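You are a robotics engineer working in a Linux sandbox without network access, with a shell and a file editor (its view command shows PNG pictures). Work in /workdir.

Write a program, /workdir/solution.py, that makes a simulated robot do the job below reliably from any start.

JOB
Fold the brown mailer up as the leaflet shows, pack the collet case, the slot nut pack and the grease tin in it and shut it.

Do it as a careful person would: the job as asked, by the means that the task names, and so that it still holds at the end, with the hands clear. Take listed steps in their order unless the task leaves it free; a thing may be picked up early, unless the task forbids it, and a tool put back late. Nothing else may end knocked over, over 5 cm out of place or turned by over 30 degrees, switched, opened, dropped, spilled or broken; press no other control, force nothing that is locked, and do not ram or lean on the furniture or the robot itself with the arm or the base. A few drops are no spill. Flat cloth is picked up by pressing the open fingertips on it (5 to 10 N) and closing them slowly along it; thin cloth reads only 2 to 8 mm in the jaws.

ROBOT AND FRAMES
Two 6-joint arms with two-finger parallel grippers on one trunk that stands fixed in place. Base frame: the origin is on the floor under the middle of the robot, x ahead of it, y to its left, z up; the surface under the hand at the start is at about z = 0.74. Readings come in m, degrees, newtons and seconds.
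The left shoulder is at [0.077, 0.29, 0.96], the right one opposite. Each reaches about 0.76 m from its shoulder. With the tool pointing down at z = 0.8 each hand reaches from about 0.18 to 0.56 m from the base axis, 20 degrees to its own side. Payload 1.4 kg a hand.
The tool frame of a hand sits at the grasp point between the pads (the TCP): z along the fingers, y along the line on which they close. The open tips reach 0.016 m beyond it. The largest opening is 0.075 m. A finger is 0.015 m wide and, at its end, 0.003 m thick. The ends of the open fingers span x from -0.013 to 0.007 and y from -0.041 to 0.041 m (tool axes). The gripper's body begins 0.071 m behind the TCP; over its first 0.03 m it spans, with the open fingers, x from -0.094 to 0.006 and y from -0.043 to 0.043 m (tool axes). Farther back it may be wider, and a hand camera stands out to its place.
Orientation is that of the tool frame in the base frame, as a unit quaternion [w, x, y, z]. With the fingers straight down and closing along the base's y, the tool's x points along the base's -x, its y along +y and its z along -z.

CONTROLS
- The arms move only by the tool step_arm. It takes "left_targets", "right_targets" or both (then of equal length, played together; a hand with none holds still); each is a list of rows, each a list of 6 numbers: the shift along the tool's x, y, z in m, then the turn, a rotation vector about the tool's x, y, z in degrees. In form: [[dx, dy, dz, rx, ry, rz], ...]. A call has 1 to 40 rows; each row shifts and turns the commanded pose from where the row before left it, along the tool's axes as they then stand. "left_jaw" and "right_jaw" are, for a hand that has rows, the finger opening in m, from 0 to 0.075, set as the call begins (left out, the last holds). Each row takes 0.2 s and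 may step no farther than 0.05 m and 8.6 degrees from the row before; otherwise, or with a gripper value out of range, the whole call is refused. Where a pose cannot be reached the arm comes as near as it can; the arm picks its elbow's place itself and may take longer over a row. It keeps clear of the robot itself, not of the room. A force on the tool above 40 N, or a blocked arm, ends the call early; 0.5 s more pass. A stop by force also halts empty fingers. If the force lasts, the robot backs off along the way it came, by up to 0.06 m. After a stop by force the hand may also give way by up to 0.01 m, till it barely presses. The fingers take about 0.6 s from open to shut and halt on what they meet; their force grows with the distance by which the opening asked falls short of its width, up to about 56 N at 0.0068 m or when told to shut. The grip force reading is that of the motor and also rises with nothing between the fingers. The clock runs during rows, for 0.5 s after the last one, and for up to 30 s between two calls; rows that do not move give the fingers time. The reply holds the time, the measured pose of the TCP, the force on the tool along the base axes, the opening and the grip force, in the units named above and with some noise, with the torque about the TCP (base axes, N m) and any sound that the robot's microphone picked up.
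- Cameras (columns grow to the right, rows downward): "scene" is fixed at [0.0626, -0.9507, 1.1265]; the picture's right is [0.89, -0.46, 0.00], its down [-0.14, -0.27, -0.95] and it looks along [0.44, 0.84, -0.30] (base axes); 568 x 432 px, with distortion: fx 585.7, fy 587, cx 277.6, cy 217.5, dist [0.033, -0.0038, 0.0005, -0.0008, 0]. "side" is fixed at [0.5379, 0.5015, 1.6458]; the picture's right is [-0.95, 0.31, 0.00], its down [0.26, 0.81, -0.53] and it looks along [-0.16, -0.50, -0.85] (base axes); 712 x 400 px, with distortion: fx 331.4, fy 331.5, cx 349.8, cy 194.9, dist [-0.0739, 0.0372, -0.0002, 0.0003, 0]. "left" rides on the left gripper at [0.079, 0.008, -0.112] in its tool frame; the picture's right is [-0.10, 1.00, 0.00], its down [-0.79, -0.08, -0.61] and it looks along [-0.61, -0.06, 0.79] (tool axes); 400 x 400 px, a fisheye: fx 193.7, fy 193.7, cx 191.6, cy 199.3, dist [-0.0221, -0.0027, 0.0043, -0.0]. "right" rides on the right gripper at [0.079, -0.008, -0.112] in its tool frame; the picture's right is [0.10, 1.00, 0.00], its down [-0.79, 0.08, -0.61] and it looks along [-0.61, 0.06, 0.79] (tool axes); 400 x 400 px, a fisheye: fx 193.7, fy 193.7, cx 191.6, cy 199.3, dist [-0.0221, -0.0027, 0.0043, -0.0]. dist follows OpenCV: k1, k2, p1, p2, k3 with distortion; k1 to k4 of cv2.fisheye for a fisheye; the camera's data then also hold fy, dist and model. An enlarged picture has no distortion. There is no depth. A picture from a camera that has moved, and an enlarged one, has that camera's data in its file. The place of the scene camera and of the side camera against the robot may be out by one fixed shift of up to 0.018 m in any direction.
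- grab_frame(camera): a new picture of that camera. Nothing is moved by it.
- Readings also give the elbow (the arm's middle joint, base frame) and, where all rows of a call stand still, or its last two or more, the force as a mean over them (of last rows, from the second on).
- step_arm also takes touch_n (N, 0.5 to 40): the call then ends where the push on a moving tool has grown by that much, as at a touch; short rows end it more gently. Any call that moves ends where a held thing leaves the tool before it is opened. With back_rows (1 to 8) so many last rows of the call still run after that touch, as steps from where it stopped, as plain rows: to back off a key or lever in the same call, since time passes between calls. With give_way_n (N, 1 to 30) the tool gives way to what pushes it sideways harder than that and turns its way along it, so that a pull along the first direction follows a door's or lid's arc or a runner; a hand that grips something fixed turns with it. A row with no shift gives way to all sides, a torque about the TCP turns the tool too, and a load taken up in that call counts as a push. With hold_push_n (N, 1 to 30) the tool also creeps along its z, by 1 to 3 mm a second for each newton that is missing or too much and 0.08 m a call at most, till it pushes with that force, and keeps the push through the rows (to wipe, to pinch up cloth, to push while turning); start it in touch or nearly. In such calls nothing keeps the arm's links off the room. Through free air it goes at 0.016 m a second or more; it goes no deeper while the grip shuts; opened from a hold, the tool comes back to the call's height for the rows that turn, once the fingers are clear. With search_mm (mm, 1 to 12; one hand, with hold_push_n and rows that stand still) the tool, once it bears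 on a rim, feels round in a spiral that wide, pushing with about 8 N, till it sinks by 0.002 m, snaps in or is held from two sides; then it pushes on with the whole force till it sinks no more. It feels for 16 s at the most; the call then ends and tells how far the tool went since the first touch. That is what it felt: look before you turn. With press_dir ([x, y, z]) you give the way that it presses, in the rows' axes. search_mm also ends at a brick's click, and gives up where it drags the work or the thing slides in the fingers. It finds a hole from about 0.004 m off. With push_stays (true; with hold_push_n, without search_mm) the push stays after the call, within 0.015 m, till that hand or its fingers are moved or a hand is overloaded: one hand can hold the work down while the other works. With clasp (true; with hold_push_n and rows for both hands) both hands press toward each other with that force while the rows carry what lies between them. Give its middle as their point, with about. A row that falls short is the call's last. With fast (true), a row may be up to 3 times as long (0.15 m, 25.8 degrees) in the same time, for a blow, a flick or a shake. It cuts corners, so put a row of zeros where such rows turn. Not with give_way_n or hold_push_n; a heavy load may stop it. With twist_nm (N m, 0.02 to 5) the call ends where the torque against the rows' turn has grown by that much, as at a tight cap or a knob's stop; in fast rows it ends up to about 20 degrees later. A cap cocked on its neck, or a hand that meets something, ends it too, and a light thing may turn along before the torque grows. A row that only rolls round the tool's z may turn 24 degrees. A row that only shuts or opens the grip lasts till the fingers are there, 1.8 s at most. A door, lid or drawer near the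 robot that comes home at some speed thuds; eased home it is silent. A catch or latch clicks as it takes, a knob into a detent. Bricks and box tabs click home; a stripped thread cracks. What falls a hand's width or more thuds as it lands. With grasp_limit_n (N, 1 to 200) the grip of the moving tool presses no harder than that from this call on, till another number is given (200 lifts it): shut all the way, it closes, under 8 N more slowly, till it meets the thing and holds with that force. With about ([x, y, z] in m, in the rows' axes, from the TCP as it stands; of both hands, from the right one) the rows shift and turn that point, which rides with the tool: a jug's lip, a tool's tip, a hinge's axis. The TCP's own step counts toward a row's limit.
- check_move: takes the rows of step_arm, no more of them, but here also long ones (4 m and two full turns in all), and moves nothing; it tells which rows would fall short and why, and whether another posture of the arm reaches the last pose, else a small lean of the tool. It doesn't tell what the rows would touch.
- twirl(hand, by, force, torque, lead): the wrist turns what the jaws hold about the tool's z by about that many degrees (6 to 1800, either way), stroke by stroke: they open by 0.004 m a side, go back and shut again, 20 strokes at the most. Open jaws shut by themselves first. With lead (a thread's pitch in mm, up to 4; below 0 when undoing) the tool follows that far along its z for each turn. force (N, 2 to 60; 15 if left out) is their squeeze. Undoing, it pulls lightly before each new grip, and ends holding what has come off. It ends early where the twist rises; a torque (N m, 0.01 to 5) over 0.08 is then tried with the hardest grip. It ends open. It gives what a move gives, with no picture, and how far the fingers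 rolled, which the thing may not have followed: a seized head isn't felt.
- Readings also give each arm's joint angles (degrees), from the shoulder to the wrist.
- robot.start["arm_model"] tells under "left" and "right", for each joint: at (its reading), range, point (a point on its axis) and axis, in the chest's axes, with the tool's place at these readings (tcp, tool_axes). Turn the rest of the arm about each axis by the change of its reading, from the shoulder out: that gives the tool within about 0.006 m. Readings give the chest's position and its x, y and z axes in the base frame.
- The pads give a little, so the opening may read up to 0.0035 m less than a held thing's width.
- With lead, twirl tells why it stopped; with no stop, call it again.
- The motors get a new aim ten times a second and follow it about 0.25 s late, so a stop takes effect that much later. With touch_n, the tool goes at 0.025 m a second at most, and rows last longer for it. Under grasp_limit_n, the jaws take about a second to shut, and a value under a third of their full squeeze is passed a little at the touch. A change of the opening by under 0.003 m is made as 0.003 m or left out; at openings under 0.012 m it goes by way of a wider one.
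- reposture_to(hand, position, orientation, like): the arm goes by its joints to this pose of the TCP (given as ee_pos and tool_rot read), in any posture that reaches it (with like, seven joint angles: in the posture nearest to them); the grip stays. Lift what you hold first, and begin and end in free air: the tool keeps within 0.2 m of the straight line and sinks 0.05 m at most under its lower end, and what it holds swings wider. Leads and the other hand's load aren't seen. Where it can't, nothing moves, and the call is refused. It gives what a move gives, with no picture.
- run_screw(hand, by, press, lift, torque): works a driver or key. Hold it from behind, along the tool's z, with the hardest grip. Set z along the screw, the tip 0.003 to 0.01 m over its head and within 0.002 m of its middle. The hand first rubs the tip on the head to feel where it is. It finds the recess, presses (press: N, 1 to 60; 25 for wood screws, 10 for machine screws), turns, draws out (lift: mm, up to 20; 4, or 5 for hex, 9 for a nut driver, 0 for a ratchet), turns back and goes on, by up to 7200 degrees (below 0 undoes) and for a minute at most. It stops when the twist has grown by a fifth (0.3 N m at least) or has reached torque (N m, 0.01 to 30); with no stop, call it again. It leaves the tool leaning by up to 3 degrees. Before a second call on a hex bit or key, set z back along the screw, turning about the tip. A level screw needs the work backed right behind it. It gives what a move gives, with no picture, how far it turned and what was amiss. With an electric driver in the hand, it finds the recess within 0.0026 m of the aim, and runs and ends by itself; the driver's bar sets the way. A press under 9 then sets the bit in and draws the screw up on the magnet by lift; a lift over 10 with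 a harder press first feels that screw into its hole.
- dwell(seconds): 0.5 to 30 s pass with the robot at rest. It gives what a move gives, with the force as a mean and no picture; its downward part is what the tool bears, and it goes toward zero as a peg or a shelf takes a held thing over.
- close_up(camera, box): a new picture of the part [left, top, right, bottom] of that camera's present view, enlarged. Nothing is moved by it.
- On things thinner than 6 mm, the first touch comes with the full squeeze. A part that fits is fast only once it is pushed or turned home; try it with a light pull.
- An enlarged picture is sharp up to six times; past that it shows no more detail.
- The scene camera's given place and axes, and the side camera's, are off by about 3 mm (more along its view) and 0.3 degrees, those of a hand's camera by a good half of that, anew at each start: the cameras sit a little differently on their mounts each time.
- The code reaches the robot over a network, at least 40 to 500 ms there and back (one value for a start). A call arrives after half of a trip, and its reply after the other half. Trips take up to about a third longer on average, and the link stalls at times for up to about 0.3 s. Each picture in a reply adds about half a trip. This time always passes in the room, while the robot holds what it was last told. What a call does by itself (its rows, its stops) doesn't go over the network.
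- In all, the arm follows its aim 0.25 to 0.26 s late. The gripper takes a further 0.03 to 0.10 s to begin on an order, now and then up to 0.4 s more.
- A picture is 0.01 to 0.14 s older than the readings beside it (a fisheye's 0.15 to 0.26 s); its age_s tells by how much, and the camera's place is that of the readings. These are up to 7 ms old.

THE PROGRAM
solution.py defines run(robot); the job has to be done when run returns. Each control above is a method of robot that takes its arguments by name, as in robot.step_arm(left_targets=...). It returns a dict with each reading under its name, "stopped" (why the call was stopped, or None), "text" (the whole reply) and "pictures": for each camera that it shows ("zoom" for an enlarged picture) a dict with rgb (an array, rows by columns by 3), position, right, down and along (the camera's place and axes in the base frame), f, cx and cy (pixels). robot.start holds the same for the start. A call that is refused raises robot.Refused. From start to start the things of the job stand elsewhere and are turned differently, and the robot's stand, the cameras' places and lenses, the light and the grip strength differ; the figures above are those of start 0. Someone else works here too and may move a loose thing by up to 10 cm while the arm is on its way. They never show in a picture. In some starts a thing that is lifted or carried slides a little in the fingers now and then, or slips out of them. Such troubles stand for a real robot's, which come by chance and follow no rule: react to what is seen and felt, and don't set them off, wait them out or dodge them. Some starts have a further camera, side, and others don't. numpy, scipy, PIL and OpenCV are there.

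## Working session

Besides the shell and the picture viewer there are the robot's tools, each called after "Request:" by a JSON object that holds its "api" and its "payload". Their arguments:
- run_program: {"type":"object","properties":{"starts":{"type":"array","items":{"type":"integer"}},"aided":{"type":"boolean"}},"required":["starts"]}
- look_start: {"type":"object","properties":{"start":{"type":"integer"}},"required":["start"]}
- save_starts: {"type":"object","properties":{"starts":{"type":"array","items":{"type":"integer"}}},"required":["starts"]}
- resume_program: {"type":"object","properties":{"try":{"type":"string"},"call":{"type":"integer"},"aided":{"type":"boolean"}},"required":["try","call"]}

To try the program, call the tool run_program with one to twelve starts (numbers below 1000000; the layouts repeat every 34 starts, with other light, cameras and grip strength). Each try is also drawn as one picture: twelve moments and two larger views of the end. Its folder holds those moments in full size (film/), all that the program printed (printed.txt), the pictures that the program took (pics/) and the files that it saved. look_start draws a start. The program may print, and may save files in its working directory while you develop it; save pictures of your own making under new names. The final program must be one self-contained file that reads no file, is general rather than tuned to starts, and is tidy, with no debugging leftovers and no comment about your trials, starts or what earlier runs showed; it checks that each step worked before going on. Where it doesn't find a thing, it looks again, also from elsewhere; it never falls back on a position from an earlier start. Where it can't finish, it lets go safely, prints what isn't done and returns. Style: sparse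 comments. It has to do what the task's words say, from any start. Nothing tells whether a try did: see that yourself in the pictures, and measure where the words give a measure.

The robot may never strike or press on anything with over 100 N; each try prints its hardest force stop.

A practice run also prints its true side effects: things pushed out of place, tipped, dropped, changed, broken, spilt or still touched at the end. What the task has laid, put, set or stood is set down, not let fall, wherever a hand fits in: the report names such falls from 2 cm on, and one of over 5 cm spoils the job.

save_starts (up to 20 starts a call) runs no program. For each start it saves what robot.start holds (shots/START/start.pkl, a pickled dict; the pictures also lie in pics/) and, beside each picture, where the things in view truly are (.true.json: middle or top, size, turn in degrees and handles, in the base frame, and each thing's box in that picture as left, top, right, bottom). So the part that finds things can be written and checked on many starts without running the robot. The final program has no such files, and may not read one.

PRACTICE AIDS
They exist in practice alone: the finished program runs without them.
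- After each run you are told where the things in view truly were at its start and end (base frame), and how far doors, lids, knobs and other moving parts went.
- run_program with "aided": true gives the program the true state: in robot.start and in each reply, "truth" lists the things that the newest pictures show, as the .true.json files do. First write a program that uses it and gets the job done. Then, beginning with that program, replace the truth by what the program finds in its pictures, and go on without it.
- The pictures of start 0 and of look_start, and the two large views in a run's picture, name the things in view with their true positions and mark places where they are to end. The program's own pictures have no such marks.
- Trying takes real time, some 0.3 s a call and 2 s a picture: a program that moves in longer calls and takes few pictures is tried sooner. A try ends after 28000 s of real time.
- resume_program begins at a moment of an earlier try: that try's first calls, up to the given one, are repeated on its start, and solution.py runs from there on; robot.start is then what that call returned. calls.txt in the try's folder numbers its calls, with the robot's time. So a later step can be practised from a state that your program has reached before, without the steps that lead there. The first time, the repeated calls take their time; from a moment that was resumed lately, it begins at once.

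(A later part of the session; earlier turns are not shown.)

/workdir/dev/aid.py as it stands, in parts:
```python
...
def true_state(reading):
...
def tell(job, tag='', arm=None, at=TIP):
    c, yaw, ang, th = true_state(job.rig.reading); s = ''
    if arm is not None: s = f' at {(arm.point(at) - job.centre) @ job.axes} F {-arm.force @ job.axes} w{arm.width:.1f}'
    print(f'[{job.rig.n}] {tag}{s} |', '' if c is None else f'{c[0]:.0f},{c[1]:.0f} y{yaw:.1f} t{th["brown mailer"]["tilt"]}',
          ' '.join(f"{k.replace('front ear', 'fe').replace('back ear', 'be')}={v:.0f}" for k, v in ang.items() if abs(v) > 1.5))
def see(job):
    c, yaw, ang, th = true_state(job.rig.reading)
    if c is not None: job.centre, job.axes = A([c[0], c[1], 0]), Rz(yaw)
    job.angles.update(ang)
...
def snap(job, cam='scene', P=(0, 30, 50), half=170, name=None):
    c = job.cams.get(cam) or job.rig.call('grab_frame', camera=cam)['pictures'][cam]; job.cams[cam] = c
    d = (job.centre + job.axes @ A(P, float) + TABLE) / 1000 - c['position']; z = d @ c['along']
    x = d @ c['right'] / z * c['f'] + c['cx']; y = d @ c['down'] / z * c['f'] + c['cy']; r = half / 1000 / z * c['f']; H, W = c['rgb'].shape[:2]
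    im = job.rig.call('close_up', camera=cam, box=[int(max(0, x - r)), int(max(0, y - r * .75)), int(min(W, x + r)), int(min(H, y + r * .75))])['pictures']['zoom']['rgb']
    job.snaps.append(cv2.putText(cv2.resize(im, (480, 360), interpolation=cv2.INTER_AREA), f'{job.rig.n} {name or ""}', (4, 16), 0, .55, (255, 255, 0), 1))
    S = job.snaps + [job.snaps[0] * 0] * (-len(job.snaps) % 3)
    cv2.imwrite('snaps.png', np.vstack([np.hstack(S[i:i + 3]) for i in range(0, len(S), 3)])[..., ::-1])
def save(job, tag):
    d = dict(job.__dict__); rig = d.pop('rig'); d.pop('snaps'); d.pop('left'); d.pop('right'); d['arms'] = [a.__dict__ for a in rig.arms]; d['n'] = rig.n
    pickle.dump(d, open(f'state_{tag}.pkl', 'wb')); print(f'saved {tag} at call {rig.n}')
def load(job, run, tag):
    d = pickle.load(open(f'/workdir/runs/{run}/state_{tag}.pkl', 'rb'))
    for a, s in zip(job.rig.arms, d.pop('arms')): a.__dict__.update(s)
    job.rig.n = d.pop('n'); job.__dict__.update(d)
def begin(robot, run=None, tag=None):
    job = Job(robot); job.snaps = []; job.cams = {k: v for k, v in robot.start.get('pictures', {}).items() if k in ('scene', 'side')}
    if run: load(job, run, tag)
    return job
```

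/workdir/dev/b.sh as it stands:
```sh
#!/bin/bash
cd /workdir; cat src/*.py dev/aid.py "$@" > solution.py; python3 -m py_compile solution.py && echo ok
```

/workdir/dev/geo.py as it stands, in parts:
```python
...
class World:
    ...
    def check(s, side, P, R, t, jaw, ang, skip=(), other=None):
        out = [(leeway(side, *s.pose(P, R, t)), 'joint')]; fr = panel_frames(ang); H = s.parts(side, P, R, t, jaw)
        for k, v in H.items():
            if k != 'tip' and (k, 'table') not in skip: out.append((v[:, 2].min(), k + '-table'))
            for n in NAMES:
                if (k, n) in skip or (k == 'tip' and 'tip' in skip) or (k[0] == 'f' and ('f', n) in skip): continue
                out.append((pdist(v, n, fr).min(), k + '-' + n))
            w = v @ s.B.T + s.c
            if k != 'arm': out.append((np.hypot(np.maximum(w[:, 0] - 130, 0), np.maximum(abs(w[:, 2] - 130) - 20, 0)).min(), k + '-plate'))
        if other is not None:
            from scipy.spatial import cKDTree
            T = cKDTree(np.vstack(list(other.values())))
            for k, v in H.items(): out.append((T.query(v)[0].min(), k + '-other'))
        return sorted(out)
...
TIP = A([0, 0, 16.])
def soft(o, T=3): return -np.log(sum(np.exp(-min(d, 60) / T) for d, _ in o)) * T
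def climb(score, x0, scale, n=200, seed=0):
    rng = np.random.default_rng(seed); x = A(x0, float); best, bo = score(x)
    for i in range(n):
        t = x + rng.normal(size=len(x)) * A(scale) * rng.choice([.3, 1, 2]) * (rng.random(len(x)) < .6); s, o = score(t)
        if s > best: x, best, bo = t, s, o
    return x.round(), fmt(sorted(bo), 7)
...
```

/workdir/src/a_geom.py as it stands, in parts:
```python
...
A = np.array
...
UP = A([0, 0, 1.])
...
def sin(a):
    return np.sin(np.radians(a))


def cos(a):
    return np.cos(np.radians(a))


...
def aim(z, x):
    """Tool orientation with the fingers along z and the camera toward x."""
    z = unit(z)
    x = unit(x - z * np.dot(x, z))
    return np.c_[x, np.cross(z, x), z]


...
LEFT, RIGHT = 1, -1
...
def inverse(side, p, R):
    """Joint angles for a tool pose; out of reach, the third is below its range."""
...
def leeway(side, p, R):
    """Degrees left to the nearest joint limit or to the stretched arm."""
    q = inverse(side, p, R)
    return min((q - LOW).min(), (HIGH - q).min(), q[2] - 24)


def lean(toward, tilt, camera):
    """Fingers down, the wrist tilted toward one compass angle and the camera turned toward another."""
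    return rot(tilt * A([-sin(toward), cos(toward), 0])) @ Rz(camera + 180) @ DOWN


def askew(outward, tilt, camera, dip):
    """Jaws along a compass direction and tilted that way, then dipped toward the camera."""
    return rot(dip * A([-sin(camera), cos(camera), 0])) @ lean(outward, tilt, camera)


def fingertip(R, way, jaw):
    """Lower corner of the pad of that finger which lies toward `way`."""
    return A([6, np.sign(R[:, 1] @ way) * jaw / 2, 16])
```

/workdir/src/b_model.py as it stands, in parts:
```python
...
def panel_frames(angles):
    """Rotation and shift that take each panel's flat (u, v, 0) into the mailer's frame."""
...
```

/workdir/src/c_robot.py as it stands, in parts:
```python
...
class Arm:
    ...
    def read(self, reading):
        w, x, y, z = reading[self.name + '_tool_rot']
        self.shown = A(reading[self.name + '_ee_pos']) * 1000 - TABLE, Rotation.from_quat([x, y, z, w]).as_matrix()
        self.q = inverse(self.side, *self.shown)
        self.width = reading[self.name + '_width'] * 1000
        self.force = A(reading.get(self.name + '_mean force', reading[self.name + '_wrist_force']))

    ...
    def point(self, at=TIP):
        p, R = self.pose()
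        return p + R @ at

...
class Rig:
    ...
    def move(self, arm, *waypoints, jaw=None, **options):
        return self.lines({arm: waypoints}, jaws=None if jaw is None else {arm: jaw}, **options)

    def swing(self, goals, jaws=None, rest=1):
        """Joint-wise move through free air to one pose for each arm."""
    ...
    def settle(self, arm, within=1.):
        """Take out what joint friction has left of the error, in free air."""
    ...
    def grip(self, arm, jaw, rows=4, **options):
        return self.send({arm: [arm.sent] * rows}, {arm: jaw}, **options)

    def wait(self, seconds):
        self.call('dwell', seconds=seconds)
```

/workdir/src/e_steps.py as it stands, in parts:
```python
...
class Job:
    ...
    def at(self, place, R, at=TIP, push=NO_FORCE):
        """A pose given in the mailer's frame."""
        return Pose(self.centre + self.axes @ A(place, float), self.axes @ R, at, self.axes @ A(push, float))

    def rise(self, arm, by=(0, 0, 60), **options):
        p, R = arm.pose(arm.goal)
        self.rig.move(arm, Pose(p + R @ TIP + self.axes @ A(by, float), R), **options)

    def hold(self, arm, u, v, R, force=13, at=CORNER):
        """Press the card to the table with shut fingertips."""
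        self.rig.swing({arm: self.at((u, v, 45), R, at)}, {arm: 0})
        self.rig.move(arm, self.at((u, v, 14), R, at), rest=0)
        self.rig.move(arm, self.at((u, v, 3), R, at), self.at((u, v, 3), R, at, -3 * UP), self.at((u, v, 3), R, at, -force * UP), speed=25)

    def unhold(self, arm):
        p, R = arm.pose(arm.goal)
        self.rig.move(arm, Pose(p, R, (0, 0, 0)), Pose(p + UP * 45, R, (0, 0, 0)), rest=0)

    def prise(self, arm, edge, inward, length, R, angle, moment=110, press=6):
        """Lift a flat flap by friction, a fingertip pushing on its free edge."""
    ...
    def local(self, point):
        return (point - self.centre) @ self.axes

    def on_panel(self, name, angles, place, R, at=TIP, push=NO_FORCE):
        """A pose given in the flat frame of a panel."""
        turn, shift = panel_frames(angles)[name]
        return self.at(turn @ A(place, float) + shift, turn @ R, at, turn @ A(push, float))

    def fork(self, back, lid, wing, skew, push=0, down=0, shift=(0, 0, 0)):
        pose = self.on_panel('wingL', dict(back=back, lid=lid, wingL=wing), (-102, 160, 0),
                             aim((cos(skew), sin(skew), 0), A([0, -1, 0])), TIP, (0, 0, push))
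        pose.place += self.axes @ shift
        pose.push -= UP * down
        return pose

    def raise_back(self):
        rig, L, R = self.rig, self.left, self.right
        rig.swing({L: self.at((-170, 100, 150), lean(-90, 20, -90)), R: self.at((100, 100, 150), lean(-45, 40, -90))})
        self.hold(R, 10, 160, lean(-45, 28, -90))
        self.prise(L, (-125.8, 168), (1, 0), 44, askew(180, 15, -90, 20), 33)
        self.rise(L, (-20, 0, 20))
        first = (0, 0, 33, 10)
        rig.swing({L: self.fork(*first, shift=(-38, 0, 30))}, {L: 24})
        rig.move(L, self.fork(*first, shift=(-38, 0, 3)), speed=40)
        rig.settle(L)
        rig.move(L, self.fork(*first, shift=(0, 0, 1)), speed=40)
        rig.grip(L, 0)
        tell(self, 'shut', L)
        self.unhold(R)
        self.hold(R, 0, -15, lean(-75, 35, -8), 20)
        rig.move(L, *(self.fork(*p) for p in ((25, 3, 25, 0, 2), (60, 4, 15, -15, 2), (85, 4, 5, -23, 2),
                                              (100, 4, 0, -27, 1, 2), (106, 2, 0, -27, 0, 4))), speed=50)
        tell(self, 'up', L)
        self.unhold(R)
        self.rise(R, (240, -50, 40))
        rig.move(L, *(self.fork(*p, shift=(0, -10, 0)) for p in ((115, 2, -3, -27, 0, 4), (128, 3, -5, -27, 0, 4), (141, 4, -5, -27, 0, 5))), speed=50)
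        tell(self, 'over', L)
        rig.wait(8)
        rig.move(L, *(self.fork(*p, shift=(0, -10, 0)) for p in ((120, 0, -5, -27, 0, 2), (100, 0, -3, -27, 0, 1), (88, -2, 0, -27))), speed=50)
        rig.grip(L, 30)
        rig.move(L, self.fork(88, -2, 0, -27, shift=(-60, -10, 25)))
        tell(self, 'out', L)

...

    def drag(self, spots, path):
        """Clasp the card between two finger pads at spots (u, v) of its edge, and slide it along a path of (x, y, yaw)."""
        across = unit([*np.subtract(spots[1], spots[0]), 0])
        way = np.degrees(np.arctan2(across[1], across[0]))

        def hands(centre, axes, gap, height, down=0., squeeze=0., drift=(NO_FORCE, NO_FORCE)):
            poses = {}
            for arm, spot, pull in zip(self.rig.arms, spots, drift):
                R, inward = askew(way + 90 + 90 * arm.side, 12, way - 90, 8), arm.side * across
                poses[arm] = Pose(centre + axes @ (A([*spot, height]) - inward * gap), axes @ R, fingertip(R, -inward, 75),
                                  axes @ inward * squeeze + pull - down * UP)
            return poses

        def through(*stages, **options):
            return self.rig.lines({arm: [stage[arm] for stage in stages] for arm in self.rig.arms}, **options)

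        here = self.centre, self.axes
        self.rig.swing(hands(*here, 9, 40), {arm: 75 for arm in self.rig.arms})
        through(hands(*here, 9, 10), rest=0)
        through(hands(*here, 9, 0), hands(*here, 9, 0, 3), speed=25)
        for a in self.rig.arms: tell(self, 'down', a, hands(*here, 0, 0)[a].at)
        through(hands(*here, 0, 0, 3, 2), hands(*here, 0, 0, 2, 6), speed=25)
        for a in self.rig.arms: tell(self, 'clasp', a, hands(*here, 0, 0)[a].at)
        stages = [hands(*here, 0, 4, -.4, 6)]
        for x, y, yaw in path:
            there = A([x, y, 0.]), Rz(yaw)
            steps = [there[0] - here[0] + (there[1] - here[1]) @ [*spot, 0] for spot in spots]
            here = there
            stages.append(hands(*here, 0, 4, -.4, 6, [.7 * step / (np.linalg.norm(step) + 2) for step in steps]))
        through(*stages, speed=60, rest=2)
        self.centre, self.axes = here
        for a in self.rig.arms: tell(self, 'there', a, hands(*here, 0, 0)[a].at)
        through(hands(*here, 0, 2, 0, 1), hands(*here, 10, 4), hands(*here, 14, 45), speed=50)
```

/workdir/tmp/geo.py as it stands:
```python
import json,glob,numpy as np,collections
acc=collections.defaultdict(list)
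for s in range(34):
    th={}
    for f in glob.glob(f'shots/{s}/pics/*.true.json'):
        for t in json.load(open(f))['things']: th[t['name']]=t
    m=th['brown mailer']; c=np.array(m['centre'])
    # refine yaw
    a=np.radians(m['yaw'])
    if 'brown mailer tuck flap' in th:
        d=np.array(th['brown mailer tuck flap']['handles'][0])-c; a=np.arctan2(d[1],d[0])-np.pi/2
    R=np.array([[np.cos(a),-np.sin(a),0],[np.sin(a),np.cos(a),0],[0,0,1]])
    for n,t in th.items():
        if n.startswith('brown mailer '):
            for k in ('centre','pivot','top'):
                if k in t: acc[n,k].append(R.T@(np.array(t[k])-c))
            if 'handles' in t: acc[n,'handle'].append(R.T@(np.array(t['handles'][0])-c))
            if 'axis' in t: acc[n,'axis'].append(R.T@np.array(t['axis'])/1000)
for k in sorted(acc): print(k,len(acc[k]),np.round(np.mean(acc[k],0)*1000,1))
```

```bash
cd /workdir; cat > tmp/g1.py <<'E'
exec(open('/workdir/dev/geo.py').read())
def pose(th,om,s,cam=1):
    T,t=panel_frames({'front':th,'front earL':om})['front earL']
    return T@A([-107,-80,0.])+t, T@aim((cos(s),sin(s),0),A([0,-cam,0.]))
for cam in (1,-1):
  for th in (0,40,70,100,120,140):
    def score(x):
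        om,s=x; o=[]
        for k,xc in enumerate((360,440)):
            w=World(xc,40); P,R=pose(th,om,s,cam)
            o+=w.check(LEFT,P,R,TIP,3,{'back':80,'front':th,'front earL':om},['tip',('f','front earL')])[:4]
        return soft(o)-.02*abs(om)-.02*abs(s),o
    x,o=climb(score,[30,20 if th<50 else 45],[10,10],50); print(cam,th,x,o, inverse(LEFT,*World(400,40).pose(*pose(th,*x,cam),TIP)).round())
E
time python3 tmp/g1.py
```

```text
1 0 [96.  5.] fm-front 24, fm-front 24, fp-front 25, fp-front 25, fm-table 27, fm-table 27, fp-table 28 [ 34.  31. 114.  33.  98.  33.]
1 40 [54. 27.] fp-front 21, fp-front 21, fm-front 21, fm-front 21, body-wingL 25, body-wingL 25, fp-outerL 27 [  9.  36. 116.  30.  58.  29.]
1 70 [38. 47.] fm-front 17, fm-front 17, fp-front 17, fp-front 17, fp-innerL 21, fp-innerL 21, fp-table 24 [  6.  39. 114.  33.  57.  50.]
1 100 [ 0. 58.] fp-front 15, fp-front 15, fm-front 15, fm-front 15, fm-innerL 21, fm-innerL 21, fm-table 21 [  3.  36. 122.  30.  57.  94.]
1 120 [-3. 61.] fm-front 14, fm-front 14, fp-front 14, fp-front 14, fm-innerL 19, fm-innerL 19, joint 19 [  4.  49. 101.  57.  59.  98.]
1 140 [-13.  55.] cam-wingL 1, cam-wingL 1, joint 7, joint 10, cam-lid 13, cam-lid 13, body-table 14 [  2.  58.  89.  72.  54. 108.]
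-1 0 [61. 38.] joint -18, joint -12, fm-table -6, fm-table -6, body-table -3, body-table -3, body-plate 0 [  43.   49.  173.  -88.   98. -130.]
-1 40 [38. 49.] joint 4, joint 4, fm-front 10, fm-front 10, fp-front 10, fp-front 10, fm-outerL 29 [  26.   14.  162.  -29.   71. -110.]
-1 70 [10. 38.] fm-front 14, fm-front 14, fp-front 14, fp-front 14, joint 20, joint 23, fm-outerL 25 [  9.  21. 146.  -4.  41. -93.]
-1 100 [-9. 35.] fm-front 15, fm-front 15, fp-front 15, fp-front 15, cam-table 20, cam-table 20, fp-outerL 24 [  6.  28. 133.   9.  37. -65.]
-1 120 [10. 93.] joint 4, arm-wingL 6, arm-wingL 7, fp-front 7, fp-front 7, fm-front 7, fm-front 7 [17. 55. 80. 75. 85. 94.]
-1 140 [ 61. 185.] fm-front -1, fm-front -1, fp-front 0, fp-front 0, fm-base 3, fm-base 3, fm-outerL 4 [ 47.  39. 119.  16. 142.  54.]
real	0m16.777s
user	0m16.802s
sys	0m0.076s
```

```bash
cd /workdir; python3 - <<'E'
s=open('src/e_steps.py').read()
s=s.replace("""    def raise_back(self):""","""    def ear_fork(self, front, ear, skew, down=0, shift=(0, 0, 0)):
        pose = self.on_panel('front earL', {'front': front, 'front earL': ear}, (-108, -79, 0),
                             aim((cos(skew), sin(skew), 0), A([0, -1, 0])))
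        pose.place += self.axes @ shift
        pose.push -= UP * down
        return pose

    def pinch(self, arm, fork):
        \"\"\"Slip one finger under a prised flap and shut the other on it.\"\"\"
        self.rise(arm, (-20, 0, 20))
        self.rig.swing({arm: fork((-40, 0, 30))}, {arm: 24})
        self.rig.move(arm, fork((-40, 0, 3)), speed=40)
        self.rig.settle(arm)
        tell(self, 'low', arm, fingertip(arm.pose()[1], -UP, 24))
        self.rig.move(arm, fork((0, 0, 1)), speed=40)
        tell(self, 'under', arm, fingertip(arm.pose()[1], -UP, 24))
        self.rig.grip(arm, 0)
        tell(self, 'shut', arm)

    def raise_front(self):
        rig, L, R = self.rig, self.left, self.right
        rig.swing({L: self.at((-170, -60, 150), lean(-90, 20, -90)), R: self.at((100, 20, 150), lean(0, 35, 0))})
        self.hold(R, 30, 15, lean(-5, 38, -5), 16)
        self.prise(L, (-140, -75), (1, 0), 50, askew(180, 15, -90, 15), 33, 55, 4)
        self.pinch(L, lambda shift: self.ear_fork(0, 35, 18, 0, shift))
        for p in ((40, 34, 28), (70, 26, 44), (100, 6, 56), (120, 0, 58), (143, -3, 58, 2)):
            rig.move(L, self.ear_fork(*p), speed=50)
            tell(self, f'{p} {leeway(LEFT, *L.shown):.0f}', L)
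        snap(self)
        rig.wait(8)
        rig.move(L, self.ear_fork(110, 0, 58), self.ear_fork(86, 0, 58), speed=50)
        tell(self, 'back', L)
        rig.grip(L, 30)
        rig.move(L, self.ear_fork(86, 0, 58, 0, (-35, 0, 55)))
        self.unhold(R)
        tell(self, 'out', L)

    def raise_back(self):""")
a=s.index("        self.rise(L, (-20, 0, 20))\n        first"); b=s.index("        self.unhold(R)\n        self.hold(R, 0, -15")
s=s[:a]+"        self.pinch(L, lambda shift: self.fork(0, 0, 33, 10, shift=shift))\n"+s[b:]
s=s.replace("self.hold(R, 0, -15, lean(-75, 35, -8), 20)","self.hold(R, 15, -18, lean(-32, 42, -12), 16)")
open('src/e_steps.py','w').write(s)
E
cat > dev/x1.py <<'E'
def run(robot):
    job = begin(robot); rig = job.rig; L, R = rig.arms; see(job)
    for a in rig.arms: a.fix = pickle.load(open('/workdir/tmp/fix9.pkl', 'rb'))[a.name]
    rig.swing({L: job.at((-150, 170, 100), lean(-90, 10, -90)), R: job.at((150, 170, 100), lean(-90, 10, -90))})
    job.drag([(-125.8, 170), (125.8, 170)], [(363, 13, -91), (405, 55, -90)]); tell(job, 'dragged'); see(job)
    save(job, 'a')
    job.raise_front(); see(job); snap(job)
    save(job, 'b')
    job.raise_back(); see(job); snap(job)
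    save(job, 'c')
E
dev/b.sh dev/x1.py
```

```text
ok
```

Request:
{"api": "run_program", "payload": {"starts": [9], "aided": true}}

```text
start 9: the program crashed; ended at 9 s after 5 calls; force stops 0; side effects: mailer right dust is still touched; mailer left dust is still touched; picture: runs/031_start9/film.png
truly, at the start (base frame, m): brown mailer middle [0.358, 0.008, 0.741], turned -91.0 degrees; collet case middle [0.331, -0.247, 0.75], turned 106.0 degrees; brown mailer inside top [0.362, 0.008, 0.743], turned -91.0 degrees; slot nut pack middle [0.457, -0.354, 0.751], turned -76.0 degrees; grease tin middle [0.347, 0.286, 0.749], turned -118.0 degrees; brown mailer right inner wall middle [0.354, -0.171, 0.741], turned to 0.0 degrees (shut 90.0, open 0.0); brown mailer right wall top middle [0.354, -0.142, 0.741], turned to 0.0 degrees (shut 90.0, open 0.0); brown mailer left front ear middle [0.281, 0.123, 0.741], turned to -0.0 degrees (shut 90.0, open 0.0); brown mailer left outer wall middle [0.361, 0.128, 0.741], turned to -0.0 degrees (shut 90.0, open 0.0); brown mailer left wall top middle [0.361, 0.158, 0.741], turned to 0.0 degrees (shut 90.0, open 0.0); brown mailer right outer wall middle [0.355, -0.112, 0.741], turned to -0.0 degrees (shut 90.0, open 0.0); brown mailer left inner wall middle [0.362, 0.187, 0.741], turned to 0.0 degrees (shut 90.0, open 0.0); brown mailer front wall middle [0.278, 0.01, 0.741], turned to 0.0 degrees (shut 90.0, open 0.0); brown mailer right front ear middle [0.276, -0.104, 0.741], turned to -0.0 degrees (shut 90.0, open 0.0); brown mailer right back ear middle [0.434, -0.107, 0.741], turned to 0.0 degrees (shut 90.0, open 0.0); brown mailer left back ear middle [0.44, 0.12, 0.741], turned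 to 0.0 degrees (shut 90.0, open 0.0)
truly, at the end (base frame, m): brown mailer middle [0.358, 0.008, 0.742], turned -91.0 degrees; collet case middle [0.331, -0.247, 0.75], turned 106.0 degrees; brown mailer inside top [0.362, 0.007, 0.743], turned -91.0 degrees; slot nut pack middle [0.457, -0.354, 0.751], turned -76.0 degrees; grease tin middle [0.347, 0.286, 0.749], turned -118.0 degrees; brown mailer left lid wing middle [0.521, 0.105, 0.742], turned to 0.0 degrees (shut 90.0, open 0.0); brown mailer right lid wing middle [0.515, -0.098, 0.742], turned to -0.2 degrees (shut 90.0, open 0.0); brown mailer lid middle [0.517, 0.004, 0.742], turned to -0.0 degrees (shut 90.0, open 0.0); brown mailer left back ear middle [0.439, 0.119, 0.742], turned to 0.0 degrees (shut 90.0, open 0.0); brown mailer right back ear middle [0.434, -0.108, 0.742], turned to 0.0 degrees (shut 90.0, open 0.0); brown mailer tuck flap middle [0.592, 0.002, 0.742], turned to -0.0 degrees (shut 90.0, open 0.0); brown mailer back wall middle [0.438, 0.006, 0.742], turned to 0.0 degrees (shut 90.0, open 0.0); brown mailer left outer wall middle [0.361, 0.128, 0.742], turned to 0.0 degrees (shut 90.0, open 0.0); brown mailer right outer wall middle [0.355, -0.112, 0.742], turned to 0.0 degrees (shut 90.0, open 0.0); brown mailer left wall top middle [0.361, 0.157, 0.742], turned to -0.0 degrees (shut 90.0, open 0.0); brown mailer right wall top middle [0.354, -0.142, 0.742], turned to -0.0 degrees (shut 90.0, open 0.0)
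truly, parts that move: brown mailer right inner wall turns from 90 (shut) to 0 (open) degrees: 0 at the start, 0 to 0 on the way, 0 at the end; brown mailer right wall top turns from 90 (shut) to 0 (open) degrees: 0 at the start, 0 to 0 on the way, -0 at the end; brown mailer left front ear turns from 90 (shut) to 0 (open) degrees: -0 at the start, -0 to -0 on the way, -0 at the end; brown mailer left outer wall turns from 90 (shut) to 0 (open) degrees: -0 at the start, -0 to -0 on the way, 0 at the end; brown mailer left wall top turns from 90 (shut) to 0 (open) degrees: 0 at the start, 0 to 0 on the way, -0 at the end; brown mailer right outer wall turns from 90 (shut) to 0 (open) degrees: -0 at the start, -0 to -0 on the way, 0 at the end; brown mailer left inner wall turns from 90 (shut) to 0 (open) degrees: 0 at the start, 0 to 0 on the way, 0 at the end; brown mailer front wall turns from 90 (shut) to 0 (open) degrees: 0 at the start, 0 to 0 on the way, 0 at the end
[4] down at [-135.6  169.3   -1.5] F [ 0.4  0.7 -3.9] w75.0 | 358,8 y-91.2 t0 
[4] down at [134.9 170.   -0.9] F [ 0.6 -1.5 -5.5] w74.9 | 358,8 y-91.2 t0 
[5] clasp at [-121.7  166.5   -1.1] F [ 7.5  4.  -1.8] w75.0 | 358,8 y-91.4 t0 
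[5] clasp at [122.3 168.7  -0.5] F [-5.3  1.7 -2.4] w75.0 | 358,8 y-91.4 t0 
Traceback (most recent call last):
  File "solution.py", line 651, in run
    job.drag([(-125.8, 170), (125.8, 170)], [(363, 13, -91), (405, 55, -90)]); tell(job, 'dragged'); see(job)
    ~~~~~~~~^^^^^^^^^^^^^^^^^^^^^^^^^^^^^^^^^^^^^^^^^^^^^^^^^^^^^^^^^^^^^^^^^
  File "solution.py", line 574, in drag
    through(*stages, speed=60, rest=2)
    ~~~~~~~^^^^^^^^^^^^^^^^^^^^^^^^^^^
  File "solution.py", line 559, in through
    return self.rig.lines({arm: [stage[arm] for stage in stages] for arm in self.rig.arms}, **options)
           ~~~~~~~~~~~~~~^^^^^^^^^^^^^^^^^^^^^^^^^^^^^^^^^^^^^^^^^^^^^^^^^^^^^^^^^^^^^^^^^^^^^^^^^^^^^
  File "solution.py", line 336, in lines
    raise Trouble(f'the {arm.name} arm cannot reach')
<run_path>.Trouble: the left arm cannot reach
```

```bash
cd /workdir; sed -i 's/\[(-125.8, 170), (125.8, 170)\]/[(-140, 75), (140, 75)]/' dev/x1.py; dev/b.sh dev/x1.py
```

```text
ok
```

Request:
{"api": "run_program", "payload": {"starts": [9], "aided": true}}

```text
start 9: the program ran to its end; ended at 32 s after 15 calls; force stops 0; side effects: mailer is still touched; picture: runs/032_start9/film.png
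truly, at the start (base frame, m): brown mailer middle [0.358, 0.008, 0.741], turned -91.0 degrees; collet case middle [0.331, -0.247, 0.75], turned 106.0 degrees; brown mailer inside top [0.362, 0.008, 0.743], turned -91.0 degrees; slot nut pack middle [0.457, -0.354, 0.751], turned -76.0 degrees; grease tin middle [0.347, 0.286, 0.749], turned -118.0 degrees; brown mailer right inner wall middle [0.354, -0.171, 0.741], turned to 0.0 degrees (shut 90.0, open 0.0); brown mailer right wall top middle [0.354, -0.142, 0.741], turned to 0.0 degrees (shut 90.0, open 0.0); brown mailer left front ear middle [0.281, 0.123, 0.741], turned to -0.0 degrees (shut 90.0, open 0.0); brown mailer left outer wall middle [0.361, 0.128, 0.741], turned to -0.0 degrees (shut 90.0, open 0.0); brown mailer left wall top middle [0.361, 0.158, 0.741], turned to 0.0 degrees (shut 90.0, open 0.0); brown mailer right outer wall middle [0.355, -0.112, 0.741], turned to -0.0 degrees (shut 90.0, open 0.0); brown mailer left inner wall middle [0.362, 0.187, 0.741], turned to 0.0 degrees (shut 90.0, open 0.0); brown mailer front wall middle [0.278, 0.01, 0.741], turned to 0.0 degrees (shut 90.0, open 0.0); brown mailer right front ear middle [0.276, -0.104, 0.741], turned to -0.0 degrees (shut 90.0, open 0.0); brown mailer right back ear middle [0.434, -0.107, 0.741], turned to 0.0 degrees (shut 90.0, open 0.0); brown mailer left back ear middle [0.44, 0.12, 0.741], turned to 0.0 degrees (shut 90.0, open 0.0)
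truly, at the end (base frame, m): brown mailer middle [0.365, 0.015, 0.741], turned -89.0 degrees; collet case middle [0.331, -0.247, 0.75], turned 106.0 degrees; brown mailer inside top [0.369, 0.015, 0.743], turned -89.0 degrees; slot nut pack middle [0.457, -0.354, 0.751], turned -76.0 degrees; grease tin middle [0.347, 0.286, 0.749], turned -118.0 degrees; brown mailer left front ear middle [0.284, 0.127, 0.742], turned to 0.3 degrees (shut 90.0, open 0.0); brown mailer back wall middle [0.446, 0.016, 0.742], turned to 0.0 degrees (shut 90.0, open 0.0); brown mailer left outer wall middle [0.363, 0.135, 0.742], turned to 0.2 degrees (shut 90.0, open 0.0); brown mailer right outer wall middle [0.368, -0.105, 0.741], turned to 0.0 degrees (shut 90.0, open 0.0); brown mailer left wall top middle [0.362, 0.165, 0.742], turned to 0.1 degrees (shut 90.0, open 0.0); brown mailer right back ear middle [0.447, -0.097, 0.742], turned to 0.2 degrees (shut 90.0, open 0.0); brown mailer front wall middle [0.285, 0.013, 0.741], turned to 0.0 degrees (shut 90.0, open 0.0); brown mailer left inner wall middle [0.361, 0.194, 0.742], turned to 0.1 degrees (shut 90.0, open 0.0); brown mailer right wall top middle [0.368, -0.135, 0.742], turned to 0.0 degrees (shut 90.0, open 0.0); brown mailer right front ear middle [0.288, -0.1, 0.742], turned to 0.0 degrees (shut 90.0, open 0.0); brown mailer right inner wall middle [0.369, -0.164, 0.742], turned to 0.0 degrees (shut 90.0, open 0.0)
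truly, parts that move: brown mailer right inner wall turns from 90 (shut) to 0 (open) degrees: 0 at the start, 0 to 0 on the way, 0 at the end; brown mailer right wall top turns from 90 (shut) to 0 (open) degrees: 0 at the start, 0 to 0 on the way, 0 at the end; brown mailer left front ear turns from 90 (shut) to 0 (open) degrees: -0 at the start, -0 to 0.3 on the way, 0.3 at the end; brown mailer left outer wall turns from 90 (shut) to 0 (open) degrees: -0 at the start, -0 to 0.2 on the way, 0.2 at the end; brown mailer left wall top turns from 90 (shut) to 0 (open) degrees: 0 at the start, 0 to 0.1 on the way, 0.1 at the end; brown mailer right outer wall turns from 90 (shut) to 0 (open) degrees: -0 at the start, -0 to -0 on the way, 0 at the end; brown mailer left inner wall turns from 90 (shut) to 0 (open) degrees: 0 at the start, 0 to 0.1 on the way, 0.1 at the end; brown mailer front wall turns from 90 (shut) to 0 (open) degrees: 0 at the start, 0 to 0 on the way, 0 at the end
[4] down at [-149.1   72.9   -1.1] F [ 0.1  0.1 -4. ] w75.0 | 358,8 y-91.2 t0 
[4] down at [149.2  75.   -0.8] F [-0.3 -0.2 -6.3] w75.0 | 358,8 y-91.2 t0 
[5] clasp at [-137.    71.    -0.3] F [ 5.3  0.2 -0.6] w75.0 | 358,8 y-91.2 t0 
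[5] clasp at [135.3  73.    0.2] F [-4.7  1.  -1.2] w75.0 | 358,8 y-91.2 t0 
[6] there at [-105.6   80.2   10. ] F [ 0.1  1.9 -0.4] w75.0 | 365,15 y-88.8 t0 
[6] there at [98.4 86.  15.8] F [-1.   2.4 -0.4] w75.0 | 365,15 y-88.8 t0 
[7] dragged | 365,15 y-88.8 t0 
saved a at call 7
  [13] text: left hand short: row 2 (row 2: the arm would meet the robot's body; short by 0.003 m and 0.0 degrees)
  [14] text: left hand short: row 1 (row 1: the arm would meet the robot's body; short by 0.013 m and 0.0 degrees)
[14] in at [-150.2  -75.4   13.4] F [ 0.4 -0.5 -0.9] w75.0 | 365,15 y-88.8 t0 
  [15] text: left hand short: row 1 (row 1: the arm would meet the robot's body; short by 0.013 m and 2.0 degrees)
```

```bash
cd /workdir; sed -i 's/np.maximum(w\[:, 0\] - 130, 0), np.maximum(abs(w\[:, 2\] - 130) - 20, 0)/np.maximum(w[:, 0] - 150, 0), np.maximum(abs(w[:, 2] - 130) - 35, 0)/' dev/geo.py
cat > dev/x2.py <<'E'
def run(robot):
    job = begin(robot); rig = job.rig; L, R = rig.arms; see(job)
    for a in rig.arms: a.fix = pickle.load(open('/workdir/tmp/fix9.pkl', 'rb'))[a.name]
    rig.swing({L: job.at((-170, 75, 150), lean(-90, 20, -90)), R: job.at((100, 20, 150), lean(0, 35, 0))})
    job.hold(R, 30, 50, lean(-5, 38, -5), 20)
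    for tilt, dip, press in ((15, 20, 4), (15, 3, 4), (12, 8, 6), (25, 3, 4), (25, 3, 8), (15, 20, 8), (4, 3, 4), (25, 20, 3), (15, -12, 4), (35, 10, 5)):
        see(job); O = askew(180, tilt, -90, dip); at = fingertip(O, [-1, 0, 0], 75)
        if dip < 0: at[0] = -5
        P = lambda du, z, f=0, up=0: job.at((-140 + du, 75, z), O, at, (f, 0, up))
        rig.swing({L: P(-9, 30)}, {L: 75}); rig.move(L, P(-9, 10), rest=0); rig.move(L, P(-9, 0), P(-9, 0, 0, -3), speed=25); z0 = job.local(L.point(at))[2]
        rig.move(L, P(0, 0, 2, -3), P(0, 0, press, -2), speed=25); s = f'{tilt},{dip},{press}: z0 {z0:.1f}'
        for z, up in ((0, -2), (2, .3), (5, .6), (8, 1)):
            if z: rig.move(L, P(0, z, press, up), speed=25, rest=2)
            p = job.local(L.point(at)); a = true_state(rig.reading)[2].get('back earL', np.nan); s += f' | {p[0] + 140:.1f},{p[2]:.1f} F{(-L.force @ job.axes)[0]:.0f} e{50 * sin(a):.1f}'
        print(s); rig.move(L, P(0, 4, 0), P(-12, 8), P(-12, 30), speed=50)
E
dev/b.sh dev/x2.py
```

```text
ok
```

Request:
{"api": "run_program", "payload": {"starts": [9], "aided": true}}

```text
start 9: the program ran to its end; ended at 150 s after 84 calls; force stops 0; side effects: mailer is still touched; picture: runs/033_start9/film.png
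truly, at the start (base frame, m): brown mailer middle [0.358, 0.008, 0.741], turned -91.0 degrees; collet case middle [0.331, -0.247, 0.75], turned 106.0 degrees; brown mailer inside top [0.362, 0.008, 0.743], turned -91.0 degrees; slot nut pack middle [0.457, -0.354, 0.751], turned -76.0 degrees; grease tin middle [0.347, 0.286, 0.749], turned -118.0 degrees; brown mailer right inner wall middle [0.354, -0.171, 0.741], turned to 0.0 degrees (shut 90.0, open 0.0); brown mailer right wall top middle [0.354, -0.142, 0.741], turned to 0.0 degrees (shut 90.0, open 0.0); brown mailer left front ear middle [0.281, 0.123, 0.741], turned to -0.0 degrees (shut 90.0, open 0.0); brown mailer left outer wall middle [0.361, 0.128, 0.741], turned to -0.0 degrees (shut 90.0, open 0.0); brown mailer left wall top middle [0.361, 0.158, 0.741], turned to 0.0 degrees (shut 90.0, open 0.0); brown mailer right outer wall middle [0.355, -0.112, 0.741], turned to -0.0 degrees (shut 90.0, open 0.0); brown mailer left inner wall middle [0.362, 0.187, 0.741], turned to 0.0 degrees (shut 90.0, open 0.0); brown mailer front wall middle [0.278, 0.01, 0.741], turned to 0.0 degrees (shut 90.0, open 0.0); brown mailer right front ear middle [0.276, -0.104, 0.741], turned to -0.0 degrees (shut 90.0, open 0.0); brown mailer right back ear middle [0.434, -0.107, 0.741], turned to 0.0 degrees (shut 90.0, open 0.0); brown mailer left back ear middle [0.44, 0.12, 0.741], turned to 0.0 degrees (shut 90.0, open 0.0)
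truly, at the end (base frame, m): brown mailer middle [0.358, 0.008, 0.742], turned -91.0 degrees; collet case middle [0.331, -0.247, 0.75], turned 106.0 degrees; brown mailer inside top [0.362, 0.008, 0.743], turned -91.0 degrees; slot nut pack middle [0.457, -0.354, 0.751], turned -76.0 degrees; grease tin middle [0.347, 0.286, 0.749], turned -118.0 degrees; brown mailer back wall middle [0.439, 0.006, 0.741], turned to 0.1 degrees (shut 90.0, open 0.0); brown mailer left back ear middle [0.44, 0.119, 0.742], turned to 0.7 degrees (shut 90.0, open 0.0); brown mailer right back ear middle [0.435, -0.108, 0.742], turned to 0.1 degrees (shut 90.0, open 0.0); brown mailer left outer wall middle [0.361, 0.128, 0.742], turned to 0.0 degrees (shut 90.0, open 0.0); brown mailer left wall top middle [0.362, 0.158, 0.742], turned to -0.0 degrees (shut 90.0, open 0.0); brown mailer right outer wall middle [0.355, -0.112, 0.742], turned to 0.1 degrees (shut 90.0, open 0.0); brown mailer left inner wall middle [0.363, 0.187, 0.742], turned to -0.0 degrees (shut 90.0, open 0.0); brown mailer left lid wing middle [0.521, 0.105, 0.742], turned to -0.0 degrees (shut 90.0, open 0.0); brown mailer lid middle [0.518, 0.004, 0.742], turned to -0.0 degrees (shut 90.0, open 0.0); brown mailer right wall top middle [0.355, -0.142, 0.742], turned to -0.0 degrees (shut 90.0, open 0.0); brown mailer right lid wing middle [0.516, -0.097, 0.741], turned to 0.0 degrees (shut 90.0, open 0.0)
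truly, parts that move: brown mailer right inner wall turns from 90 (shut) to 0 (open) degrees: 0 at the start, 0 to 0 on the way, -0 at the end; brown mailer right wall top turns from 90 (shut) to 0 (open) degrees: 0 at the start, 0 to 0 on the way, -0 at the end; brown mailer left front ear turns from 90 (shut) to 0 (open) degrees: -0 at the start, -0 to -0 on the way, -0 at the end; brown mailer left outer wall turns from 90 (shut) to 0 (open) degrees: -0 at the start, -0 to -0 on the way, 0 at the end; brown mailer left wall top turns from 90 (shut) to 0 (open) degrees: 0 at the start, 0 to 0 on the way, -0 at the end; brown mailer right outer wall turns from 90 (shut) to 0 (open) degrees: -0 at the start, -0 to 0.1 on the way, 0.1 at the end; brown mailer left inner wall turns from 90 (shut) to 0 (open) degrees: 0 at the start, 0 to 0 on the way, -0 at the end; brown mailer front wall turns from 90 (shut) to 0 (open) degrees: 0 at the start, 0 to 0 on the way, -0 at the end
15,20,4: z0 -0.9 | 1.9,0.1 F3 e0.1 | 2.2,1.4 F4 e0.9 | 2.2,3.8 F3 e3.5 | 2.3,7.0 F3 e6.4
15,3,4: z0 -1.0 | 2.0,-0.6 F3 e0.0 | 2.0,0.4 F4 e0.7 | 2.2,3.3 F3 e3.1 | 2.5,7.5 F3 e7.6
12,8,6: z0 -1.1 | 3.1,-0.6 F7 e0.0 | 3.0,1.7 F5 e2.1 | 3.2,3.8 F5 e3.9 | 3.5,8.3 F5 e8.5
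25,3,4: z0 -0.7 | 1.7,-0.1 F3 e0.1 | 1.7,1.6 F4 e1.4 | 2.1,6.3 F4 e5.9 | 2.6,9.5 F3 e9.2
25,3,8: z0 -0.7 | 3.4,0.5 F6 e0.0 | 3.5,2.5 F7 e1.7 | 4.0,6.6 F7 e6.0 | 4.7,10.8 F7 e10.3
15,20,8: z0 -0.7 | 3.8,0.3 F8 e-0.0 | 3.6,1.7 F7 e0.7 | 4.2,6.5 F7 e5.9 | 4.7,9.8 F7 e9.3
4,3,4: z0 -1.5 | 2.4,-1.1 F5 e0.0 | 2.4,0.2 F4 e0.9 | 2.5,5.5 F4 e6.4 | 2.8,7.4 F3 e8.3
25,20,3: z0 -0.5 | 1.2,0.2 F4 e-0.0 | 1.5,1.6 F3 e0.6 | 1.5,4.4 F2 e3.6 | 12.0,13.7 F0 e0.3
15,-12,4: z0 -0.8 | 1.7,-0.4 F4 e0.3 | 1.3,0.9 F4 e1.0 | 1.7,4.6 F3 e4.8 | 2.3,8.3 F3 e8.2
35,10,5: z0 -0.3 | 2.1,0.7 F6 e0.0 | 2.1,1.9 F5 e0.3 | 19.2,11.5 F1 e0.6 | 22.3,18.3 F1 e0.6
```

```bash
cd /workdir; python3 - <<'E'
s=open('src/e_steps.py').read()
s=s.replace("askew(way + 90 + 90 * arm.side, 12, way - 90, 8)","askew(way + 90 + 90 * arm.side, 7, way - 90, dip)").replace("def drag(self, spots, path):","def drag(self, spots, path, dip=3, lift=0, down=.8):")
s=s.replace("stages = [hands(*here, 0, 4, -.4, 6)]","stages = [hands(*here, 0, lift, down, 6)]").replace("hands(*here, 0, 4, -.4, 6, [.7 *","hands(*here, 0, lift, down, 6, [(.7 + max(down, 0)) *")
s=s.replace("""        through(*stages, speed=60, rest=2)
        self.centre, self.axes = here
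        for a in self.rig.arms: tell(self, 'there', a, hands(*here, 0, 0)[a].at)
""","""        for st in stages:
            through(st, speed=60, rest=0)
            see(self); print('   ', *[f'{self.local(a.point(st[a].at))} {(-a.force @ self.axes).round()} e{np.linalg.norm(a.point(st[a].at) - st[a].place):.0f}' for a in self.rig.arms], self.centre[:2], round(self.angles.get('back earL', 0)), round(self.angles.get('back earR', 0)))
        self.centre, self.axes = here
""")
open('src/e_steps.py','w').write(s)
E
cat > dev/x2.py <<'E'
def run(robot):
    job = begin(robot); rig = job.rig; L, R = rig.arms; see(job)
    for a in rig.arms: a.fix = pickle.load(open('/workdir/tmp/fix9.pkl', 'rb'))[a.name]
    rig.swing({L: job.at((-150, 70, 100), lean(-90, 10, -90)), R: job.at((150, 70, 100), lean(-90, 10, -90))})
    job.drag([(-140, 75), (140, 75)], [(363, 13, -91), (380, 40, -90), (385, 80, -90), (385, 80, -75), (385, 80, -60), (385, 80, -75), (385, 80, -90)]); tell(job, 'dragged'); see(job)
    job.drag([(-140, 75), (140, 75)], [(385, 72, -90), (385, 50, -90), (350, 50, -90), (380, 60, -100), (380, 60, -90)], 3, 3, -.4); tell(job, 'dragged'); see(job)
E
dev/b.sh dev/x2.py
```

```text
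ok
```

Request:
{"api": "run_program", "payload": {"starts": [9], "aided": true}}

```text
start 9: the program crashed; ended at 14 s after 9 calls; force stops 0; side effects: mailer right back ear is still touched; mailer left back ear is still touched; picture: runs/034_start9/film.png
truly, at the start (base frame, m): brown mailer middle [0.358, 0.008, 0.741], turned -91.0 degrees; collet case middle [0.331, -0.247, 0.75], turned 106.0 degrees; brown mailer inside top [0.362, 0.008, 0.743], turned -91.0 degrees; slot nut pack middle [0.457, -0.354, 0.751], turned -76.0 degrees; grease tin middle [0.347, 0.286, 0.749], turned -118.0 degrees; brown mailer right inner wall middle [0.354, -0.171, 0.741], turned to 0.0 degrees (shut 90.0, open 0.0); brown mailer right wall top middle [0.354, -0.142, 0.741], turned to 0.0 degrees (shut 90.0, open 0.0); brown mailer left front ear middle [0.281, 0.123, 0.741], turned to -0.0 degrees (shut 90.0, open 0.0); brown mailer left outer wall middle [0.361, 0.128, 0.741], turned to -0.0 degrees (shut 90.0, open 0.0); brown mailer left wall top middle [0.361, 0.158, 0.741], turned to 0.0 degrees (shut 90.0, open 0.0); brown mailer right outer wall middle [0.355, -0.112, 0.741], turned to -0.0 degrees (shut 90.0, open 0.0); brown mailer left inner wall middle [0.362, 0.187, 0.741], turned to 0.0 degrees (shut 90.0, open 0.0); brown mailer front wall middle [0.278, 0.01, 0.741], turned to 0.0 degrees (shut 90.0, open 0.0); brown mailer right front ear middle [0.276, -0.104, 0.741], turned to -0.0 degrees (shut 90.0, open 0.0); brown mailer right back ear middle [0.434, -0.107, 0.741], turned to 0.0 degrees (shut 90.0, open 0.0); brown mailer left back ear middle [0.44, 0.12, 0.741], turned to 0.0 degrees (shut 90.0, open 0.0)
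truly, at the end (base frame, m): brown mailer middle [0.391, 0.083, 0.742], turned -90.0 degrees; collet case middle [0.331, -0.247, 0.75], turned 106.0 degrees; brown mailer inside top [0.395, 0.083, 0.743], turned -90.0 degrees; slot nut pack middle [0.457, -0.354, 0.751], turned -76.0 degrees; grease tin middle [0.343, 0.309, 0.749], turned -103.0 degrees; brown mailer left back ear middle [0.469, 0.197, 0.742], turned to 0.2 degrees (shut 90.0, open 0.0); brown mailer right back ear middle [0.471, -0.03, 0.742], turned to 1.8 degrees (shut 90.0, open 0.0); brown mailer left outer wall middle [0.39, 0.203, 0.742], turned to 0.1 degrees (shut 90.0, open 0.0); brown mailer right outer wall middle [0.392, -0.037, 0.742], turned to 0.0 degrees (shut 90.0, open 0.0); brown mailer right lid wing middle [0.552, -0.017, 0.742], turned to 0.0 degrees (shut 90.0, open 0.0); brown mailer left lid wing middle [0.55, 0.185, 0.742], turned to 0.0 degrees (shut 90.0, open 0.0); brown mailer left wall top middle [0.39, 0.232, 0.742], turned to 0.0 degrees (shut 90.0, open 0.0); brown mailer right wall top middle [0.392, -0.067, 0.742], turned to 0.0 degrees (shut 90.0, open 0.0); brown mailer back wall middle [0.471, 0.083, 0.742], turned to -0.0 degrees (shut 90.0, open 0.0); brown mailer left inner wall middle [0.389, 0.262, 0.742], turned to 0.0 degrees (shut 90.0, open 0.0); brown mailer right inner wall middle [0.392, -0.097, 0.742], turned to 0.0 degrees (shut 90.0, open 0.0)
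truly, parts that move: brown mailer right inner wall turns from 90 (shut) to 0 (open) degrees: 0 at the start, 0 to 0 on the way, 0 at the end; brown mailer right wall top turns from 90 (shut) to 0 (open) degrees: 0 at the start, 0 to 0 on the way, 0 at the end; brown mailer left front ear turns from 90 (shut) to 0 (open) degrees: -0 at the start, -0 to -0 on the way, -0 at the end; brown mailer left outer wall turns from 90 (shut) to 0 (open) degrees: -0 at the start, -0 to 0.1 on the way, 0.1 at the end; brown mailer left wall top turns from 90 (shut) to 0 (open) degrees: 0 at the start, 0 to 0 on the way, 0 at the end; brown mailer right outer wall turns from 90 (shut) to 0 (open) degrees: -0 at the start, -0 to -0 on the way, 0 at the end; brown mailer left inner wall turns from 90 (shut) to 0 (open) degrees: 0 at the start, 0 to 0 on the way, 0 at the end; brown mailer front wall turns from 90 (shut) to 0 (open) degrees: 0 at the start, 0 to 0 on the way, 0 at the end
[4] down at [-149.3   74.1   -1.5] F [ 0.3  0.7 -3.7] w75.0 | 358,8 y-91.2 t0 
[4] down at [148.8  75.1  -1.2] F [ 0.5 -0.9 -5.5] w75.0 | 358,8 y-91.2 t0 
[5] clasp at [-134.5   72.4   -0.9] F [ 7.2  0.1 -1.9] w75.0 | 357,5 y-91.3 t0 
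[5] clasp at [138.4  73.8  -0.9] F [-6.   2.1 -1.9] w75.0 | 357,5 y-91.3 t0 
    [-137.8   73.    -0.7] [6. 1. 0.] e6 [134.8  74.9   0.2] [-6.  0. -0.] e2 [357.   5.] 0 1
    [-135.6   72.5   -0.7] [ 6.  2. -0.] e3 [135.4  74.5   0.2] [-6.  2. -0.] e8 [368.  14.] 0 1
    [-135.7   71.7   -1.1] [ 6.  3. -0.] e3 [135.2  73.5   1.2] [-7.  2.  1.] e13 [387.  45.] 0 2
    [-135.8   72.    -0.6] [ 4. -2. -1.] e2 [134.6  73.3   0.6] [-7.  3. -0.] e10 [391.  83.] 0 2
Traceback (most recent call last):
  File "solution.py", line 652, in run
    job.drag([(-140, 75), (140, 75)], [(363, 13, -91), (380, 40, -90), (385, 80, -90), (385, 80, -75), (385, 80, -60), (385, 80, -75), (385, 80, -90)]); tell(job, 'dragged'); see(job)
    ~~~~~~~~^^^^^^^^^^^^^^^^^^^^^^^^^^^^^^^^^^^^^^^^^^^^^^^^^^^^^^^^^^^^^^^^^^^^^^^^^^^^^^^^^^^^^^^^^^^^^^^^^^^^^^^^^^^^^^^^^^^^^^^^^^^^^^^^^^^^^^^^^^^
  File "solution.py", line 575, in drag
    through(st, speed=60, rest=0)
    ~~~~~~~^^^^^^^^^^^^^^^^^^^^^^
  File "solution.py", line 559, in through
    return self.rig.lines({arm: [stage[arm] for stage in stages] for arm in self.rig.arms}, **options)
           ~~~~~~~~~~~~~~^^^^^^^^^^^^^^^^^^^^^^^^^^^^^^^^^^^^^^^^^^^^^^^^^^^^^^^^^^^^^^^^^^^^^^^^^^^^^
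  File "solution.py", line 336, in lines
    raise Trouble(f'the {arm.name} arm cannot reach')
<run_path>.Trouble: the right arm cannot reach
```

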